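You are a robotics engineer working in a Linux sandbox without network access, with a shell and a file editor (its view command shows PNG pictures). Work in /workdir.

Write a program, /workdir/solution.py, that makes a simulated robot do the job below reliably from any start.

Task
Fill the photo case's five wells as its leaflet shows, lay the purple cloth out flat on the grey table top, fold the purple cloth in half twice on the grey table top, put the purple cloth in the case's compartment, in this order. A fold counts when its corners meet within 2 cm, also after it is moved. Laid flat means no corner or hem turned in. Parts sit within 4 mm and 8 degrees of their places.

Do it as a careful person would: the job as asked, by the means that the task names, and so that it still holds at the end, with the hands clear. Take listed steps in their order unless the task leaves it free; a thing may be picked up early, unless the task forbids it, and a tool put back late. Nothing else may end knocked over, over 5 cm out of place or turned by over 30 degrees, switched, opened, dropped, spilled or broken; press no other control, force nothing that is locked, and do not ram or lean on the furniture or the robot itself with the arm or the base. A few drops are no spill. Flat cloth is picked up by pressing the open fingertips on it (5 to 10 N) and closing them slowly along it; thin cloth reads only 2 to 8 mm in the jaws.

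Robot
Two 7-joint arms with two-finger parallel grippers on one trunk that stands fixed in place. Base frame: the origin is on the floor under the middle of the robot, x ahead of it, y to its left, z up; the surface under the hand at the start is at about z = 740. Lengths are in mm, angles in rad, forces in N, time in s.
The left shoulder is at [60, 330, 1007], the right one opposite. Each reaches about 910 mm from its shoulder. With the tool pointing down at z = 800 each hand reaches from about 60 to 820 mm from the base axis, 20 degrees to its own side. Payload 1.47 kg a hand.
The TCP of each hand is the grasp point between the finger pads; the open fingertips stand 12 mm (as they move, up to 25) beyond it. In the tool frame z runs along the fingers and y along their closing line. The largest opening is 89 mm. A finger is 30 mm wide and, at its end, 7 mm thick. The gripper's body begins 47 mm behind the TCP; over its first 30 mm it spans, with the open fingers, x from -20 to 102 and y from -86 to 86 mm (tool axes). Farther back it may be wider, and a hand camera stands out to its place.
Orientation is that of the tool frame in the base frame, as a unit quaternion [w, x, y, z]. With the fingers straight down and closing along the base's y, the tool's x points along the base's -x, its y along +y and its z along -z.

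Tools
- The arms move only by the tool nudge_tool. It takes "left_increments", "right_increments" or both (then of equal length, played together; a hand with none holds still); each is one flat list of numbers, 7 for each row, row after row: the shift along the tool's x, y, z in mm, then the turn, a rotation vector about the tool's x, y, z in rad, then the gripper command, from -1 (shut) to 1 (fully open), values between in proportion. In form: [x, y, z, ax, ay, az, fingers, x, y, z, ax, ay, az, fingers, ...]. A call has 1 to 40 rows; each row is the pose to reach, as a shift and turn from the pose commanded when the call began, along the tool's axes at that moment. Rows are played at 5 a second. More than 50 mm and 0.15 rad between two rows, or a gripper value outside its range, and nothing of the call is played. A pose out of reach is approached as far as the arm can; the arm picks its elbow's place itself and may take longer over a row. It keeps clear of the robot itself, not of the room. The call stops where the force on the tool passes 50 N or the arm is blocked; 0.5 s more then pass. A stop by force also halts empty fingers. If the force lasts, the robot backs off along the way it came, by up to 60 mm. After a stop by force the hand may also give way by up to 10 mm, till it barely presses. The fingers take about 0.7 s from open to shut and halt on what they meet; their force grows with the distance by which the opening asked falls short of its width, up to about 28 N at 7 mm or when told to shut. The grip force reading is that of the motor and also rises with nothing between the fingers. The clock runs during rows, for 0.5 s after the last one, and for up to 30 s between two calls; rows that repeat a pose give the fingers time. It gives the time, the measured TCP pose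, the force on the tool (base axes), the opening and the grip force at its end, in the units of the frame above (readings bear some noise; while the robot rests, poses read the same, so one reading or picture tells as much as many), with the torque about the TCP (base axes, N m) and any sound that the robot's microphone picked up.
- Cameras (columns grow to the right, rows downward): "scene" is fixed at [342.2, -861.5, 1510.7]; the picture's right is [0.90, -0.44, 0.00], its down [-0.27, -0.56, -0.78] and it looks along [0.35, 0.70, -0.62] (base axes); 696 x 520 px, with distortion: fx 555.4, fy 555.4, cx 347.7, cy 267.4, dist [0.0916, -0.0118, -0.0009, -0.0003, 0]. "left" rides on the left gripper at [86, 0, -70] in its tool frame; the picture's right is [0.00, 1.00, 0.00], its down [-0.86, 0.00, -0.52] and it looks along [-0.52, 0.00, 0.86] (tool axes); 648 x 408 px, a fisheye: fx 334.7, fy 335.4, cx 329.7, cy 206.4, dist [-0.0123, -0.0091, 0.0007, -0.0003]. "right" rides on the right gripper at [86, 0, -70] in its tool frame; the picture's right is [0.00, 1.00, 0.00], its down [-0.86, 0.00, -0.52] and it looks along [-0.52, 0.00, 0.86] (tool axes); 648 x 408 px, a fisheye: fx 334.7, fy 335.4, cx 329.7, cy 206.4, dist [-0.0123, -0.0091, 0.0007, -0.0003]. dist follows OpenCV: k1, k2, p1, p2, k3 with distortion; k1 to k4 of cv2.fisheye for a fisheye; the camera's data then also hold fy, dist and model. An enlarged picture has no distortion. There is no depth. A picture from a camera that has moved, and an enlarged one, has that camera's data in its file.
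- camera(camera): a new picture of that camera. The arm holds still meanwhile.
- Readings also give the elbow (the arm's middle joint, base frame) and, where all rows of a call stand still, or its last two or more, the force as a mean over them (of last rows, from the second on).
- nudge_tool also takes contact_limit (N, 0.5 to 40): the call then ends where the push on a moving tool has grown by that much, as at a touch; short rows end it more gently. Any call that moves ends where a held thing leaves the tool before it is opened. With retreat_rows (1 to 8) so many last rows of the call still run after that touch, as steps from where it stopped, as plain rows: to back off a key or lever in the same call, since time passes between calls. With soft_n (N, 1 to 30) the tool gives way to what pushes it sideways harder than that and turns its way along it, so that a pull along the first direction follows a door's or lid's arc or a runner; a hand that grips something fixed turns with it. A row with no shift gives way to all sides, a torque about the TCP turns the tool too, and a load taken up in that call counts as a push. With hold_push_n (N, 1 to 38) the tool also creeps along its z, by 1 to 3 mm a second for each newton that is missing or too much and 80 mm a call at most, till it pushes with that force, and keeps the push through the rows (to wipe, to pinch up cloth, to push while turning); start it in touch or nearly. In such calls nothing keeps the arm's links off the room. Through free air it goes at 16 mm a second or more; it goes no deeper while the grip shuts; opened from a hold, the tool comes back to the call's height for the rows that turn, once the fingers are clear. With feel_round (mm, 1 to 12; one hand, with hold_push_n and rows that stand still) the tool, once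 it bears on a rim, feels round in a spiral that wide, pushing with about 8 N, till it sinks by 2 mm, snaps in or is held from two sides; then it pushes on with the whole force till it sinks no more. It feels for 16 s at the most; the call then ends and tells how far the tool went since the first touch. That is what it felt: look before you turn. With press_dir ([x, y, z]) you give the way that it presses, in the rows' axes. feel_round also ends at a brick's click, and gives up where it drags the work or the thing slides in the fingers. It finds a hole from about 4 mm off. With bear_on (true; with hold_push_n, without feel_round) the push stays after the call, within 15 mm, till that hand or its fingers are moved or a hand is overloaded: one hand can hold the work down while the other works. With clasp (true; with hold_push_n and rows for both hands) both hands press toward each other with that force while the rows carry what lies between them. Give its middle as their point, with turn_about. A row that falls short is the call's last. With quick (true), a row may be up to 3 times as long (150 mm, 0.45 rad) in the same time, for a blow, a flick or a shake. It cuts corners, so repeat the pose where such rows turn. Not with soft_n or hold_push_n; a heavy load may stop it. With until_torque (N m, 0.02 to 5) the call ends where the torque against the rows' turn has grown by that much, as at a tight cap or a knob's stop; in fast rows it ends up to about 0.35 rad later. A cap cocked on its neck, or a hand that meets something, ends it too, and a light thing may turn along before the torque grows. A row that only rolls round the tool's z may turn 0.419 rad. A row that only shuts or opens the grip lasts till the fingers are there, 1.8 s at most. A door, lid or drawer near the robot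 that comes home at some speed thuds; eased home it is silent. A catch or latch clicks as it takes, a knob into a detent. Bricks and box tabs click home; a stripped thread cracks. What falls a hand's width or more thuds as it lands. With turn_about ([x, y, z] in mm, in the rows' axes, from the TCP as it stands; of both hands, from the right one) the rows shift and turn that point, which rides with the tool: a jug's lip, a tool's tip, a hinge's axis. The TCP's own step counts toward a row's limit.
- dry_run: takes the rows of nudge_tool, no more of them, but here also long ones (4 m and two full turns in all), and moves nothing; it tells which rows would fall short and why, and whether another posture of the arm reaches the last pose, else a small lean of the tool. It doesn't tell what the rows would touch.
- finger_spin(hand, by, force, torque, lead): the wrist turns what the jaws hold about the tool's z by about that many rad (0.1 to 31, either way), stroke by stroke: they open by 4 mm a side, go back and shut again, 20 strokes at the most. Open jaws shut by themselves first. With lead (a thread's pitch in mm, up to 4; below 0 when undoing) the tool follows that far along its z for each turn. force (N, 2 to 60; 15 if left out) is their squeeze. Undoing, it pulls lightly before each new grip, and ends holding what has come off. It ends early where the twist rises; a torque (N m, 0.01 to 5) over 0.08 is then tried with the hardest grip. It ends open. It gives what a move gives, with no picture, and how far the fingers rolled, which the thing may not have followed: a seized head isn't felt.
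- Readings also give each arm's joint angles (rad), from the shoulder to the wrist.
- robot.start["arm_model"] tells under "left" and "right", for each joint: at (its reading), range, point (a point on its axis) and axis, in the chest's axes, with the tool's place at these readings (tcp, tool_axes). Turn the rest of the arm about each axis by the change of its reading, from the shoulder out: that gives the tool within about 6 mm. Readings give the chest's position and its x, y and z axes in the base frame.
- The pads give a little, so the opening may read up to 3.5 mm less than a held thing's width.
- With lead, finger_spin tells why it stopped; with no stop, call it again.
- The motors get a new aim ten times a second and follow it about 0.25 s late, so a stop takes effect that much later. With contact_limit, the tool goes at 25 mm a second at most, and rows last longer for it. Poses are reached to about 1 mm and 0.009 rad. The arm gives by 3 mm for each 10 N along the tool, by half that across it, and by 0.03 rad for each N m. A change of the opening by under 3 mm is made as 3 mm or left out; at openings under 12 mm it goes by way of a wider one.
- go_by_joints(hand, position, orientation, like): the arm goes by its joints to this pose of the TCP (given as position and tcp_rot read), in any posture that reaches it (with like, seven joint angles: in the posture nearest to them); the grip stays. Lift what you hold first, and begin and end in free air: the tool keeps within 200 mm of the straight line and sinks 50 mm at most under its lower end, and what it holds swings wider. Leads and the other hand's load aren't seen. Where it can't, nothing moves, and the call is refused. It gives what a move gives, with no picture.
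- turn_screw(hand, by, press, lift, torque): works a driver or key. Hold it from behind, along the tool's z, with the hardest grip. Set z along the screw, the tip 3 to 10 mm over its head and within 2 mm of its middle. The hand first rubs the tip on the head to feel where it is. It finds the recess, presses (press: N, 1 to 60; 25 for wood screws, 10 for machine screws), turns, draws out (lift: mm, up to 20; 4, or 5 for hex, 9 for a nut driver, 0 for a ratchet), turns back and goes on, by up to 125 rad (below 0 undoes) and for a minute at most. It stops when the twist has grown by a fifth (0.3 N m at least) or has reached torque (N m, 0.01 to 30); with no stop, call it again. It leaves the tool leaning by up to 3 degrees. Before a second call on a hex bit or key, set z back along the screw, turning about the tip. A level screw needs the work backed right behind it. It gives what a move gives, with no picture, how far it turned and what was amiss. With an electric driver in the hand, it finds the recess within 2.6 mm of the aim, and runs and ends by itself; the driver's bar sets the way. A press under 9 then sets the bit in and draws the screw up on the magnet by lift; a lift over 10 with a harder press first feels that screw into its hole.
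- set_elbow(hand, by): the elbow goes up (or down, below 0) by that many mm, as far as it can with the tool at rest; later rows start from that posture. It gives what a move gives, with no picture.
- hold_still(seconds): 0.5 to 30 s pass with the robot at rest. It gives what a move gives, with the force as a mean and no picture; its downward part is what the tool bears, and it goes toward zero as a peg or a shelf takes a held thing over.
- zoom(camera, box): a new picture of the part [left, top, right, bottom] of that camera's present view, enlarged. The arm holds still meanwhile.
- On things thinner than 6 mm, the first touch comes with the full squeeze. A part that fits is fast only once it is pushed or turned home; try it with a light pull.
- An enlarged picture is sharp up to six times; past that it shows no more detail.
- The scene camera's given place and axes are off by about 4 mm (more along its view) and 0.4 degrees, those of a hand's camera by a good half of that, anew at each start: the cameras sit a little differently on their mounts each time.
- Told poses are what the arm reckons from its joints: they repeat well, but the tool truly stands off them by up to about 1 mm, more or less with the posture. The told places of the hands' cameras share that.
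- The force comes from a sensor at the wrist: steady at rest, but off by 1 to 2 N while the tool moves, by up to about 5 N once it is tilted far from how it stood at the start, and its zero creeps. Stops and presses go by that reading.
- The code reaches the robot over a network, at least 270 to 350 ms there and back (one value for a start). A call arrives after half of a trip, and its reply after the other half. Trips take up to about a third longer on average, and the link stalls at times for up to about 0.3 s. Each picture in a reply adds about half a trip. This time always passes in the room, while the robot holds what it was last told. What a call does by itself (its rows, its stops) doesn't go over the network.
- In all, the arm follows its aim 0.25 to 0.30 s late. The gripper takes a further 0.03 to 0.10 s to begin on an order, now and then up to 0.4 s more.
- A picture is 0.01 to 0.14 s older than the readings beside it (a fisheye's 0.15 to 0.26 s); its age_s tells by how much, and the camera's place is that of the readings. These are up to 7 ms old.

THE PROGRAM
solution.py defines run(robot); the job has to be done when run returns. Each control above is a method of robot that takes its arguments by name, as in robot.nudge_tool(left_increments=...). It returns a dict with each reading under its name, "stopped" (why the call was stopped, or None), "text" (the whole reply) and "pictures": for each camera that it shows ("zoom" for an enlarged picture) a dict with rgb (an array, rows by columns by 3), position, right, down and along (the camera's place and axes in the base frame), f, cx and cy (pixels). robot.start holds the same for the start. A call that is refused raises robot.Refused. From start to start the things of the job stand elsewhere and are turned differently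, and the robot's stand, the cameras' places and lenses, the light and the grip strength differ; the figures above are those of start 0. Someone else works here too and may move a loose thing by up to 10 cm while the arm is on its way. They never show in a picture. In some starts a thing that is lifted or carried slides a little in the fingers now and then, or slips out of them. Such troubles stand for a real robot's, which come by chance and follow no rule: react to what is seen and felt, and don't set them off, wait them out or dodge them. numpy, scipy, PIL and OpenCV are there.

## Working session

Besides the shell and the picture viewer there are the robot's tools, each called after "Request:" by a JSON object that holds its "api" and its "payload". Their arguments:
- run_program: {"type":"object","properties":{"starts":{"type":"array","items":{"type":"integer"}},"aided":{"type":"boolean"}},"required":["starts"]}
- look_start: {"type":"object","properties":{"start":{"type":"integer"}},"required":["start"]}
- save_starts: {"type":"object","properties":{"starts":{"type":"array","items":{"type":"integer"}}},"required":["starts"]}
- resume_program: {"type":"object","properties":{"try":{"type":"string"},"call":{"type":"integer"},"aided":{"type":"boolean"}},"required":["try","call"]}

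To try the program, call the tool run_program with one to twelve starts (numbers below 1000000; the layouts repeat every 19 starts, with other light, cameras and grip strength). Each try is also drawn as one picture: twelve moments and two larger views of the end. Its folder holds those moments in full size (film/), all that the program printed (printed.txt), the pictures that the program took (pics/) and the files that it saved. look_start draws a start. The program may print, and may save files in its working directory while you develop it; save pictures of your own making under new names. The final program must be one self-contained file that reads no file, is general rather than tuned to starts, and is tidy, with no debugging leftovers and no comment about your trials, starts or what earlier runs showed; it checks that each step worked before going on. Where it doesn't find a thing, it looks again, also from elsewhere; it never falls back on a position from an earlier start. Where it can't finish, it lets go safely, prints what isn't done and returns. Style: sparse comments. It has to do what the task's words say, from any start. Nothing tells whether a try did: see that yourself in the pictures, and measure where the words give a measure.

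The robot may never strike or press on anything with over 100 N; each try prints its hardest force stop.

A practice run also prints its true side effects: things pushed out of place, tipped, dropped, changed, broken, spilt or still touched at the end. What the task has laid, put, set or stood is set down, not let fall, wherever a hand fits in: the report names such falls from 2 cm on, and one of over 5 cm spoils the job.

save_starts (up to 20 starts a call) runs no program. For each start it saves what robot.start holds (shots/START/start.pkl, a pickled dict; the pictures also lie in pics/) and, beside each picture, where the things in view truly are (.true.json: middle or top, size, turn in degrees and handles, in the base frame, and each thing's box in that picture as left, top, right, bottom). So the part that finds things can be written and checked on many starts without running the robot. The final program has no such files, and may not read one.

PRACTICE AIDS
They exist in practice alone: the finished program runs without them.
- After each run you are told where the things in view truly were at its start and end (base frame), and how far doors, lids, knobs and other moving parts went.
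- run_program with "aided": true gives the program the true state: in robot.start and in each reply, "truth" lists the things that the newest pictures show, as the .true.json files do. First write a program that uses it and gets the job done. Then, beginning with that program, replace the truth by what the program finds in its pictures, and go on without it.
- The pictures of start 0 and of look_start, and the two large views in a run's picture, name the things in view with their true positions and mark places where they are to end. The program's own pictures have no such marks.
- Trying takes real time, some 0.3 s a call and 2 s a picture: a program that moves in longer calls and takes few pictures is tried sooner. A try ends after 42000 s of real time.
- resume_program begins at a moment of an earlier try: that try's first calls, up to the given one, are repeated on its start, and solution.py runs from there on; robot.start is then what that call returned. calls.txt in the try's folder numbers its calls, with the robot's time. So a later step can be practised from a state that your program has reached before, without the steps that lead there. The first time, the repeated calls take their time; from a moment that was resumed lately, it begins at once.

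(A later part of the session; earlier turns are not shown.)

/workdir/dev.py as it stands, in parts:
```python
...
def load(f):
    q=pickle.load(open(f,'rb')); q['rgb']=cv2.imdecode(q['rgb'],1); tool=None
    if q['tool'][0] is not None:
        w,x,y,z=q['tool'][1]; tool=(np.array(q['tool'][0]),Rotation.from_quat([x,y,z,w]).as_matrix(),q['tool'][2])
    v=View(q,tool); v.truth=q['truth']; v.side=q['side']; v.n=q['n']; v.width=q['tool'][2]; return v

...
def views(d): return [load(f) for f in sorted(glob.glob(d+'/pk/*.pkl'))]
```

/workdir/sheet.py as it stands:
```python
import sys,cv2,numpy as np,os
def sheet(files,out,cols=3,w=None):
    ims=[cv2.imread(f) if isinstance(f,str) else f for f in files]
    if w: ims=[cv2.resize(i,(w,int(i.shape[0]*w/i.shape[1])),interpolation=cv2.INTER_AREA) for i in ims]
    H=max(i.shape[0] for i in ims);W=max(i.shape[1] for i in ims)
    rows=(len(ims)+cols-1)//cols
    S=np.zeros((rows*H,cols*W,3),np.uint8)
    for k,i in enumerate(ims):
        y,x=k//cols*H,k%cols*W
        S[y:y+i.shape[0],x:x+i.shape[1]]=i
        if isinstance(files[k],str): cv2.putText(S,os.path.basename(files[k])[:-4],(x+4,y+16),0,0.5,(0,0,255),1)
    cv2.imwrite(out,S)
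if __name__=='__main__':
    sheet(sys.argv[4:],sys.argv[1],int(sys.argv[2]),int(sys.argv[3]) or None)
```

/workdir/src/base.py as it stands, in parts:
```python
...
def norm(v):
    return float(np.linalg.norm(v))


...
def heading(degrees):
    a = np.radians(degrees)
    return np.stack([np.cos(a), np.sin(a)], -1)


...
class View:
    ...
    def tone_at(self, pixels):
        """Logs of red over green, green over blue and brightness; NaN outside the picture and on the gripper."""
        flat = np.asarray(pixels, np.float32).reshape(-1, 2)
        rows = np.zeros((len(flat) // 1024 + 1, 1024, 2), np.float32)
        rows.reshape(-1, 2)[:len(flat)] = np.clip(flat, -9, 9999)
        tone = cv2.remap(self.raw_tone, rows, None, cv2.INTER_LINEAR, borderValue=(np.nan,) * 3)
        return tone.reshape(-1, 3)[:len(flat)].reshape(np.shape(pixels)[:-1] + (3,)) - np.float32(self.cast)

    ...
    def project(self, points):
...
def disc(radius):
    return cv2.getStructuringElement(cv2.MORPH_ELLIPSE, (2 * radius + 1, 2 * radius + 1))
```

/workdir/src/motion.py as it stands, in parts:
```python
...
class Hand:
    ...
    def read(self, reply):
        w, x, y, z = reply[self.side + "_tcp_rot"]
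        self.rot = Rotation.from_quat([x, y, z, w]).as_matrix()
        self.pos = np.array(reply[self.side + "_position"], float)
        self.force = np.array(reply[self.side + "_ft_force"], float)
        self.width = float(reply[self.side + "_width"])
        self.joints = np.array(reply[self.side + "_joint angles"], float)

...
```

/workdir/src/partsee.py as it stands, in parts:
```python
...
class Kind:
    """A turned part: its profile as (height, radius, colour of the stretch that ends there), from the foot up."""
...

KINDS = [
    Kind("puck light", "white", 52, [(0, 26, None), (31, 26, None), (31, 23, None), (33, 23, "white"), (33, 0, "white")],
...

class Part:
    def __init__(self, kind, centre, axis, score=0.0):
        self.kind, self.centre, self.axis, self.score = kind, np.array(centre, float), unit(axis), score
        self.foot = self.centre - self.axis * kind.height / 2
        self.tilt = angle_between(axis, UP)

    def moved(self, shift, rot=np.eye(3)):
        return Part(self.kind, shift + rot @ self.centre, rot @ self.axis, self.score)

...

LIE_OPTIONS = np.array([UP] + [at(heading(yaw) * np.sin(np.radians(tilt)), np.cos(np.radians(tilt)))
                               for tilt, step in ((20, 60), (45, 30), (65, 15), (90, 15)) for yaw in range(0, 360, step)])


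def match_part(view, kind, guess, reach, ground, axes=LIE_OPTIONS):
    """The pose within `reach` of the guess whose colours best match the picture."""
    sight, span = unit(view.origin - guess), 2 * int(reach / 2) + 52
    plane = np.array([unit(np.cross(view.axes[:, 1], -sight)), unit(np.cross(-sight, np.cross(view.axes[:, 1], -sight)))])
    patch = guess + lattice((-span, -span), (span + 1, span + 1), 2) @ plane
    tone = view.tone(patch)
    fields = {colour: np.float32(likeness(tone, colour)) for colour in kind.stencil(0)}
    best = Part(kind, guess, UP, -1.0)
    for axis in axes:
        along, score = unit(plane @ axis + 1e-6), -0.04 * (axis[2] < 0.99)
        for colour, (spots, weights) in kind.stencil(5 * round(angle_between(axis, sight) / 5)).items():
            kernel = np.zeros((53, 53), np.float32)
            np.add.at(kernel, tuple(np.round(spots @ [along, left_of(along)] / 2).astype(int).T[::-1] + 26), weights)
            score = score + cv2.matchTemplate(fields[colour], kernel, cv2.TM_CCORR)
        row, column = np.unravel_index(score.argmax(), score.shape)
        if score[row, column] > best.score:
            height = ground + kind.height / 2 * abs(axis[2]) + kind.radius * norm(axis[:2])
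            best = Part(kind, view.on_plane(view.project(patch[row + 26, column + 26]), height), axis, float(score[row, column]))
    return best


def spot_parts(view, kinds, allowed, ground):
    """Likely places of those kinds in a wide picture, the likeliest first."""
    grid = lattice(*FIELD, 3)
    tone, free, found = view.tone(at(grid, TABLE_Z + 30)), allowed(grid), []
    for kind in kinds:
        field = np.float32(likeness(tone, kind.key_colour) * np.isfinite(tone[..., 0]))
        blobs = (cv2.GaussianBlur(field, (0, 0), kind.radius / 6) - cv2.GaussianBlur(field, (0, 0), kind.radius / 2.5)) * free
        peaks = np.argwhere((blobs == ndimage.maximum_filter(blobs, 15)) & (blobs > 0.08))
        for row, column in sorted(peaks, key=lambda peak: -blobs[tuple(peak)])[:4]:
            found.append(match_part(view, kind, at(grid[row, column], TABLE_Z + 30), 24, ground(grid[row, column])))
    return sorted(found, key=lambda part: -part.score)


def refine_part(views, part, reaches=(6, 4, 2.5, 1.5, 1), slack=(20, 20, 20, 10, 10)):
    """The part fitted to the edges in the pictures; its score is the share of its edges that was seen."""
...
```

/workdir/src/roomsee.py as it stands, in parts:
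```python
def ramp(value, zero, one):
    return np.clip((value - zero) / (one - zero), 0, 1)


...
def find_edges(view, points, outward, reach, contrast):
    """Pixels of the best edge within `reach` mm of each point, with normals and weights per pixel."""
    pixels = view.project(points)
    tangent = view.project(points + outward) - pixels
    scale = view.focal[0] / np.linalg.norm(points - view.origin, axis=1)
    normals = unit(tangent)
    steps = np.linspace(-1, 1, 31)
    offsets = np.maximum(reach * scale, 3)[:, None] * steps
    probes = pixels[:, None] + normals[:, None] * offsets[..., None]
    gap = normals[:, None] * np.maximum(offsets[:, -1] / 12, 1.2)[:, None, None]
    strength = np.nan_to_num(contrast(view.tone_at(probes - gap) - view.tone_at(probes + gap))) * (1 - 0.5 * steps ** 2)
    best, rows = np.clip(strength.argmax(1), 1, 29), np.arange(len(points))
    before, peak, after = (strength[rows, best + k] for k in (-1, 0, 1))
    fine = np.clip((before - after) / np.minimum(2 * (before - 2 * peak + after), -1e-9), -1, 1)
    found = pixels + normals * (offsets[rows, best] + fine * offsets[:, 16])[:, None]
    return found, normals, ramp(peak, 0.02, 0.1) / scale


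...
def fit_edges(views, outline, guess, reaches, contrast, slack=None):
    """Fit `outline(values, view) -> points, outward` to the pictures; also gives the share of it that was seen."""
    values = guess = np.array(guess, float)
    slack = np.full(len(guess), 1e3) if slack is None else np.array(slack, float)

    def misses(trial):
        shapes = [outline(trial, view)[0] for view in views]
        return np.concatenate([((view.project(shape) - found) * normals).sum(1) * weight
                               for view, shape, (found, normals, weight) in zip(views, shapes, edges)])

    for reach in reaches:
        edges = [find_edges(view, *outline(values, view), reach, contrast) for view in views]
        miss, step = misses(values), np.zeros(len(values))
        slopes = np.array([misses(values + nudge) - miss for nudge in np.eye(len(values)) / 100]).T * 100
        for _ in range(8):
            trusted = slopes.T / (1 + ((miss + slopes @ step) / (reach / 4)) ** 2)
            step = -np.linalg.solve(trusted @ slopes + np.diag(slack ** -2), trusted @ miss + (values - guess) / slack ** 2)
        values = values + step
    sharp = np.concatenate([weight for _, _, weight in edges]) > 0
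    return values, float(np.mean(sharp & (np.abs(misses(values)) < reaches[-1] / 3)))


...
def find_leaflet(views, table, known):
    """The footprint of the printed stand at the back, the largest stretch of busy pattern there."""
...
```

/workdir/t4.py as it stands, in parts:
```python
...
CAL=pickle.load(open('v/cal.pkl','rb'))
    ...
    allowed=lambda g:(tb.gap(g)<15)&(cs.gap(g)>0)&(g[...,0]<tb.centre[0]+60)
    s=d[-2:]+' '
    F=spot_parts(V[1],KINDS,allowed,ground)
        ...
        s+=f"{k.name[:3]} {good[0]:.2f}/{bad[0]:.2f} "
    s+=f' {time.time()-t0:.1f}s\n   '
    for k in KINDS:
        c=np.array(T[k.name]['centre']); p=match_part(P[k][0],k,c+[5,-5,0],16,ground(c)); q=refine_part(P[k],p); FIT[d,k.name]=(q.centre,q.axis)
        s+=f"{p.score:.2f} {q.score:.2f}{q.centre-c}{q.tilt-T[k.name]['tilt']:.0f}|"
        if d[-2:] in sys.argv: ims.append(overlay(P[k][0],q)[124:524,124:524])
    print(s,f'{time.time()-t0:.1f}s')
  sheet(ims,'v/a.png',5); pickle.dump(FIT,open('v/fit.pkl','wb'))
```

```bash
cd /workdir && python3 - <<'E'
s=open('src/partsee.py').read()
a=s.index("KINDS = ["); b=s.index("class Part:")
s=s[:a]+'''# In the leaflet's order; each stands upright in the well of its own width.
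KINDS = [
    Kind("puck light", "white", 52,
         [(0, 26, None), (28.5, 26, None), (28.5, 23, "white"), (32, 22, "white"), (33, 0, "white")],
         [(1.5, 25.9), (28.4, 26), (31.5, 22)]),
    Kind("macro lens", "black", 38.5,
         [(0, 18.6, "black"), (8, 19, "black"), (30, 19, "black"), (38, 18.6, "black"), (38, 15.4, "black"), (38, 0, "blue")],
         [(0, 18.6), (38, 18.65), (38, 15.45)]),
    Kind("ball head", "blue", 29,
         [(0, 14.4, "blue"), (30, 14.4, "blue"), (34, 11, "blue"), (41, 8, None), (46, 4, None),
          (46, 12.5, "black"), (51, 12.5, "black"), (51, 3, "black"), (56, 3, None), (56, 0, None)],
         [(0.7, 14.3), (30, 14.4), (46.5, 12.6), (50.9, 12.35), (55.6, 3)]),
    Kind("putty pot", "green", 33.7,
         [(0, 16.5, "cream"), (27, 16.5, "cream"), (36, 16.75, "green"), (36, 0, "green")],
         [(1.3, 16.5), (27.3, 16.7), (35.4, 16.65)]),
    Kind("lens spray", "yellow", 22,
         [(0, 11, "yellow"), (41, 11, "yellow"), (46, 7.5, "yellow"), (62, 7.5, "white"), (62, 0, "white")],
         [(1.2, 10.9), (45.8, 7.7), (61.2, 7.45)]),
]


'''+s[b:]
s=s.replace('''LIE_OPTIONS = np.array([UP] + [at(heading(yaw) * np.sin(np.radians(tilt)), np.cos(np.radians(tilt)))
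                               for tilt, step in ((20, 60), (45, 30), (65, 15), (90, 15)) for yaw in range(0, 360, step)])''',
'''TOPPLED = [at(heading(yaw) * np.sin(np.radians(tilt)), np.cos(np.radians(tilt)))
           for tilt, step in ((30, 45), (50, 30), (68, 15), (90, 15), (110, 30)) for yaw in range(0, 360, step)]''')
s=s.replace("ground, axes=LIE_OPTIONS)","ground, axes)").replace("24, ground(grid[row, column])))","24, ground(grid[row, column]), [UP] + TOPPLED))")
s=s.replace("-0.04 * (axis[2] < 0.99)","-0.1 * (axis[2] < 0.99)")
s+='''

def locate_part(views, kind, guess, reach, ground):
    """The better of an upright and a toppled fit near the guess."""
    matches = [match_part(views[-1], kind, guess, reach, ground, axes) for axes in ([UP], TOPPLED)]
    fits = [refine_part(views, match) for match in matches if match.score > 0.25]
    return max(fits, key=lambda part: part.score, default=Part(kind, guess, UP))
'''
open('src/partsee.py','w').write(s)
s=open('t4.py').read()
s=s.replace("p=match_part(P[k][0],k,c+[5,-5,0],16,ground(c)); q=refine_part(P[k],p)","p=locate_part(P[k][:1],k,c+[5,-5,0],16,ground(c)); q=refine_part(P[k],p,(2,1))")
s=s.replace('''s+=f"{p.score:.2f} {q.score:.2f}{q.centre-c}''','''s+=f"{p.score:.2f} {q.score:.2f} d{norm(p.centre-q.centre):.1f} z{q.foot[2]:.1f} ''')
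s=s.replace("    print(s,","    for i,j in ((1,2),(2,1)): s+=' X%.2f'%locate_part(P[KINDS[j]][:1],KINDS[i],np.array(T[KINDS[j].name]['centre']),16,749).score\n    print(s,")
open('t4.py','w').write(s)
E
python3 t4.py 30 31 | sed 's/0\././g'
```

```text
19 puc .73/.17 mac .61/.40 bal .34/.47 put .75/.00 len .68/.00  1.6s
   .67 .54 d1.2 z751.5 28|.89 .80 d1.0 z749.1 0|.75 .63 d1.0 z751.6 22|.91 .61 d1.2 z752.7 28|.95 .95 d.4 z748.4 0| X.75 X.73 2.5s
20 puc .61/.31 mac .49/.41 bal .36/.25 put .54/.00 len .64/.00  1.1s
   .57 .41 d1.4 z753.5 26|.78 .84 d3.0 z75.4 0|.77 .53 d1.0 z752.2 20|.86 .54 d.2 z753.8 26|.96 .92 d1.2 z749.7 0| X.41 X.44 2.0s
21 puc .38/.25 mac .57/.37 bal .33/.35 put .66/.00 len .66/.00  1.4s
   .57 .47 d.7 z75.6 16|.78 .56 d.8 z753.8 5|.86 .85 d.1 z749.5 0|.89 .88 d.1 z75.2 0|.94 .83 d1.6 z75.7 0| X.66 X.53 2.6s
22 puc .78/.30 mac .69/.46 bal .47/.53 put .55/.00 len .67/.00  1.0s
   .64 .53 d.9 z752.0 27|.81 .63 d.1 z753.7 3|.86 .84 d1.1 z749.8 0|.73 .69 d2.7 z756.9 1|.95 .79 d1.9 z75.2 0| X.52 X.69 1.9s
23 puc .76/.18 mac .66/.44 bal .38/.51 put .72/.00 len .71/.00  1.3s
   .62 .48 d.8 z752.2 28|.81 .61 d.3 z753.3 4|.76 .59 d.6 z752.4 21|.88 .53 d.5 z753.9 27|.90 .76 d1.5 z751.9 -1| X.64 X.62 2.2s
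24 puc .78/.20 mac .64/.41 bal .39/.47 put .71/.00 len .67/.00  1.4s
   .66 .57 d1.3 z751.3 28|.78 .67 d.8 z752.6 3|.73 .69 d.8 z751.1 21|.89 .70 d2.0 z752.3 28|.94 .95 d.0 z747.9 0| X.77 X.72 2.4s
25 puc .51/.13 mac .62/.46 bal .42/.41 put .67/.00 len .68/.00  1.3s
   .58 .45 d.6 z75.2 15|.72 .61 d1.1 z752.8 3|.85 .82 d.7 z749.1 0|.89 .85 d.4 z748.8 0|.95 .96 d1.1 z749.1 0| X.56 X.55 2.1s
26 puc .78/.24 mac .63/.42 bal .32/.47 put .71/.00 len .62/.00  1.2s
   .67 .53 d.6 z753.5 27|.75 .60 d1.5 z753.9 4|.83 .81 d.7 z749.7 0|.90 .81 d.3 z75.0 0|.94 .90 d.4 z749.8 0| X.64 X.74 2.0s
27 puc .54/.06 mac .66/.48 bal .65/.48 put .72/.00 len .62/.00  1.1s
   .68 .59 d.8 z752.0 27|.82 .68 d.4 z752.6 3|.85 .84 d.4 z751.1 -0|.88 .66 d.8 z753.1 27|.88 .84 d.8 z749.6 0| X.60 X.70 2.0s
28 puc .72/.46 mac .57/.45 bal .45/.26 put .72/.00 len .63/.00  1.1s
   .68 .52 d.9 z753.3 26|.90 .81 d.3 z75.0 0|.88 .81 d.4 z749.8 0|.90 .88 d.4 z75.0 0|.86 .70 d1.5 z751.8 -1| X.67 X.68 2.1s
29 puc .25/.13 mac .73/.52 bal .44/.52 put .72/.00 len .66/.00  1.4s
   .90 .92 d.3 z748.8 0|.78 .62 d.3 z752.9 3|.88 .73 d.4 z748.6 0|.88 .89 d.4 z749.1 0|.95 .94 d1.1 z749.1 0| X.75 X.74 2.8s
30 puc .44/.19 mac .63/.45 bal .45/.46 put .66/.00 len .63/.00  1.2s
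   .90 .88 d1.0 z749.2 0|.82 .77 d2.8 z75.8 1|.73 .63 d.6 z751.4 22|.88 .66 d.4 z753.0 28|.85 .81 d1.9 z751.1 -1| X.70 X.68 2.0s
31 puc .51/.16 mac .63/.37 bal .70/.43 put .66/.00 len .63/.00  1.1s
   .88 .92 d.4 z748.6 0|.78 .64 d.7 z752.6 3|.80 .75 d.9 z754.4 1|.89 .68 d1.4 z752.5 27|.95 .93 d.5 z748.4 0| X.69 X.73 1.9s
32 puc .79/.24 mac .63/.42 bal .31/.52 put .72/.00 len .66/.00  1.5s
   .66 .81 d3.5 z748.6 1|.85 .63 d.5 z752.4 4|.83 .79 d1.2 z749.6 0|.88 .62 d.4 z753.5 28|.96 .89 d1.2 z749.4 -0| X.75 X.64 2.4s
33 puc .74/.27 mac .55/.40 bal .31/.44 put .75/.00 len .70/.00  1.2s
   .88 .91 d.2 z749.0 0|.70 .56 d1.4 z753.4 4|.83 .82 d1.0 z749.2 0|.87 .65 d.6 z753.1 27|.94 .92 d1.0 z749.6 0| X.74 X.52 2.1s
34 puc .65/.33 mac .61/.42 bal .30/.52 put .74/.00 len .70/.00  1.2s
   .86 .92 d.2 z748.4 0|.80 .62 d.5 z752.5 3|.73 .57 d.2 z751.2 21|.88 .62 d.7 z752.8 27|.95 .93 d1.2 z748.5 0| X.52 X.58 2.1s
35 puc .73/.19 mac .65/.37 bal .40/.45 put .69/.00 len .66/.00  1.1s
   .60 .44 d.7 z753.5 28|.71 .56 d2.0 z753.3 3|.86 .82 d.9 z748.8 1|.89 .54 d2.0 z752.8 27|.95 .88 d.3 z748.4 0| X.32 X.56 2.0s
36 puc .81/.29 mac .66/.36 bal .32/.51 put .68/.00 len .61/.00  1.0s
   .59 .46 d1.0 z751.5 28|.82 .58 d1.2 z751.7 3|.74 .62 d1.5 z751.6 21|.75 .77 d1.4 z757.1 1|.96 .95 d1.1 z749.2 0| X.50 X.65 2.0s
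37 puc .70/.19 mac .62/.52 bal .46/.40 put .62/.00 len .67/.00  1.1s
   .54 .44 d1.3 z751.3 16|.80 .68 d2.5 z75.7 2|.75 .58 d.2 z751.9 21|.90 .89 d.3 z749.2 0|.96 .96 d1.6 z749.5 0| X.38 X.51 2.0s
```

```bash
cd /workdir && python3 - <<'E'
s=open('src/roomsee.py').read()
s=s.replace('''    """Pixels of the best edge within `reach` mm of each point, with normals and weights per pixel."""''','''    """Pixels of the best edge within `reach` mm of each point, its normal in mm per pixel, and its sharpness."""''')
s=s.replace("    return found, normals, ramp(peak, 0.02, 0.1) / scale","    return found, normals / scale[:, None], ramp(peak, 0.02, 0.1), np.isfinite(view.tone_at(pixels)[:, 0])")
s=s.replace('''        return np.concatenate([((view.project(shape) - found) * normals).sum(1) * weight
                               for view, shape, (found, normals, weight) in zip(views, shapes, edges)])''','''        return np.concatenate([((view.project(shape) - found) * normals).sum(1)
                               for view, shape, (found, normals, _, _) in zip(views, shapes, edges)])''')
s=s.replace("        miss, step = misses(values)","        sharp, shown = (np.concatenate([edge[k] for edge in edges]) for k in (2, 3))\n        miss, step = misses(values)")
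s=s.replace("trusted = slopes.T / (1","trusted = slopes.T * sharp ** 2 / (1")
s=s.replace('''    sharp = np.concatenate([weight for _, _, weight in edges]) > 0
    return values, float(np.mean(sharp & (np.abs(misses(values)) < reaches[-1] / 3)))''','''    return values, float(sharp @ (np.abs(misses(values)) < 0.4 * reaches[-1]) / max(shown.sum(), len(shown) / 3))''')
open('src/roomsee.py','w').write(s)
s=open('t4.py').read()
s=s.replace("P[k][:1]","P[k]").replace("]][:1]","]]").replace("q=refine_part(P[k],p,(2,1))","q=p").replace("{p.score:.2f} {q.score:.2f} d{norm(p.centre-q.centre):.1f}","{q.score:.2f}").replace("s+=f' {time.time()-t0:.1f}s\\n   '","s=d[-2:]+' '")
open('t4.py','w').write(s)
E
python3 t4.py 30 31 | sed 's/\b0\././g'
```

```text
19 .86 z748.8 0|.88 z749.1 0|.85 z747.9 0|.89 z748.6 0|.93 z748.4 0| X0.16 X0.35 3.2s
20 .87 z749.9 0|.95 z750.4 0|.00 z749.0 0|.88 z749.8 0|.93 z749.7 0| X0.00 X0.26 2.0s
21 .85 z749.5 0|.88 z750.4 0|.84 z749.5 0|.92 z750.2 0|.85 z750.3 -0| X0.16 X0.29 2.3s
22 .87 z749.5 0|.91 z749.9 0|.84 z749.8 0|.75 z756.9 1|.84 z750.2 0| X0.14 X0.31 2.1s
23 .84 z749.7 0|.84 z749.9 0|.74 z749.8 0|.83 z749.6 1|.80 z751.8 -1| X0.12 X0.25 2.3s
24 .87 z748.3 0|.87 z748.7 0|.87 z747.9 0|.85 z748.3 0|.94 z747.9 0| X0.19 X0.31 2.3s
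25 .83 z749.3 0|.89 z749.0 0|.83 z749.2 0|.88 z748.8 0|.95 z749.1 0| X0.10 X0.25 2.3s
26 .82 z749.6 0|.87 z750.0 0|.79 z749.7 0|.88 z750.0 0|.92 z749.8 0| X0.18 X0.30 2.2s
27 .85 z748.6 0|.83 z748.7 0|.87 z751.1 -0|.89 z749.0 0|.83 z749.5 0| X0.36 X0.35 2.2s
28 .85 z749.6 0|.87 z750.0 0|.25 z752.6 5|.91 z750.0 0|.74 z751.8 -1| X0.00 X0.26 1.9s
29 .86 z748.8 0|.92 z749.5 0|.78 z748.5 0|.92 z749.1 0|.93 z749.1 0| X0.20 X0.29 2.3s
30 .87 z749.1 0|.92 z750.6 0|.86 z749.0 0|.88 z749.3 0|.83 z751.1 -1| X0.18 X0.28 2.1s
31 .87 z748.6 0|.87 z748.7 0|.77 z754.3 1|.90 z748.7 0|.92 z748.4 0| X0.39 X0.34 2.2s
32 .88 z748.9 0|.90 z749.5 0|.80 z749.6 0|.90 z749.5 0|.87 z749.3 -0| X0.21 X0.36 2.1s
33 .84 z749.0 0|.90 z749.7 0|.83 z749.2 0|.86 z749.5 0|.93 z749.6 0| X0.10 X0.28 2.0s
34 .88 z748.4 0|.87 z748.7 0|.82 z748.9 0|.88 z749.1 0|.93 z748.5 0| X0.14 X0.28 2.4s
35 .70 z748.4 1|.86 z749.3 1|.82 z748.8 1|.94 z748.5 1|.91 z748.3 0| X0.12 X0.20 2.3s
36 .84 z748.8 0|.92 z749.7 0|.80 z749.1 0|.79 z757.1 0|.94 z749.2 0| X0.16 X0.22 2.0s
37 .85 z749.7 0|.94 z749.7 0|.82 z749.6 0|.90 z749.2 0|.93 z749.5 0| X0.12 X0.23 1.9s
```

```bash
cd /workdir && python3 - <<'E'
s=open('src/partsee.py').read()
s=s.replace('''    matches = [match_part(views[-1], kind, guess, reach, ground, axes) for axes in ([UP], TOPPLED)]
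    fits = [refine_part(views, match) for match in matches if match.score > 0.25]
    return max(fits, key=lambda part: part.score, default=Part(kind, guess, UP))''','''    best = Part(kind, guess, UP)
    for axes in ([UP], TOPPLED):
        for view in views:
            match = match_part(view, kind, guess, reach, ground, axes)
            if match.score > 0.1:
                best = max(best, refine_part(views, match), key=lambda part: part.score)
            if best.score > 0.72:
                return best
    return best''').replace('''"""The better of an upright and a toppled fit near the guess."""''','''"""The best fit near the guess, upright or toppled."""''')
open('src/partsee.py','w').write(s)
E
python3 t4.py 30 31 | sed 's/\b0\././g' | grep -E '^(20|28)'
python3 -c "
import pickle
d=pickle.load(open('shots/0/start.pkl','rb'))
print(d['arm_model']['right']['range'],d['arm_model']['left']['range'])"
cat > t5.py <<'E'
exec(open('t4.py').read().split("if __name__")[0])
ims=[]
for d in sorted(CAL):
    V=[load(f) for f in sorted(glob.glob(d+'/pk/*.pkl'))[:2]]; m,cr,tb,cs,bd,_=CAL[d]
    g,busy,blob=find_leaflet(V[1:],tb,[cs,bd])
    im=cv2.remap(V[1].rgb,V[1].project(at(g,740)).astype(np.float32),None,1)[:,:,::-1].copy()
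    im[busy,0]=255; im[cv2.morphologyEx(np.uint8(blob),cv2.MORPH_GRADIENT,disc(1))>0]=(0,0,255); ims.append(im.transpose(1,0,2)[::-1,::-1])
sheet(ims,'v/a.png',5)
E
python3 t5.py
```

```text
20 .87 z749.9 0|.95 z750.4 0|.82 z750.4 0|.88 z749.8 0|.93 z749.7 0| X0.23 X0.26 1.7s
28 .85 z749.6 0|.86 z750.0 0|.81 z749.8 0|.92 z750.0 0|.73 z751.8 -1| X0.24 X0.26 2.0s
[[-3.05433, 3.05433], [-2.02458, 2.05949], [-3.05433, 3.05433], [-0.05236, 3.15905], [-3.05433, 3.05433], [-1.65806, 3.10669], [-3.05433, 3.05433]] [[-3.05433, 3.05433], [-2.02458, 2.05949], [-3.05433, 3.05433], [-0.05236, 3.15905], [-3.05433, 3.05433], [-1.65806, 3.10669], [-3.05433, 3.05433]]
```

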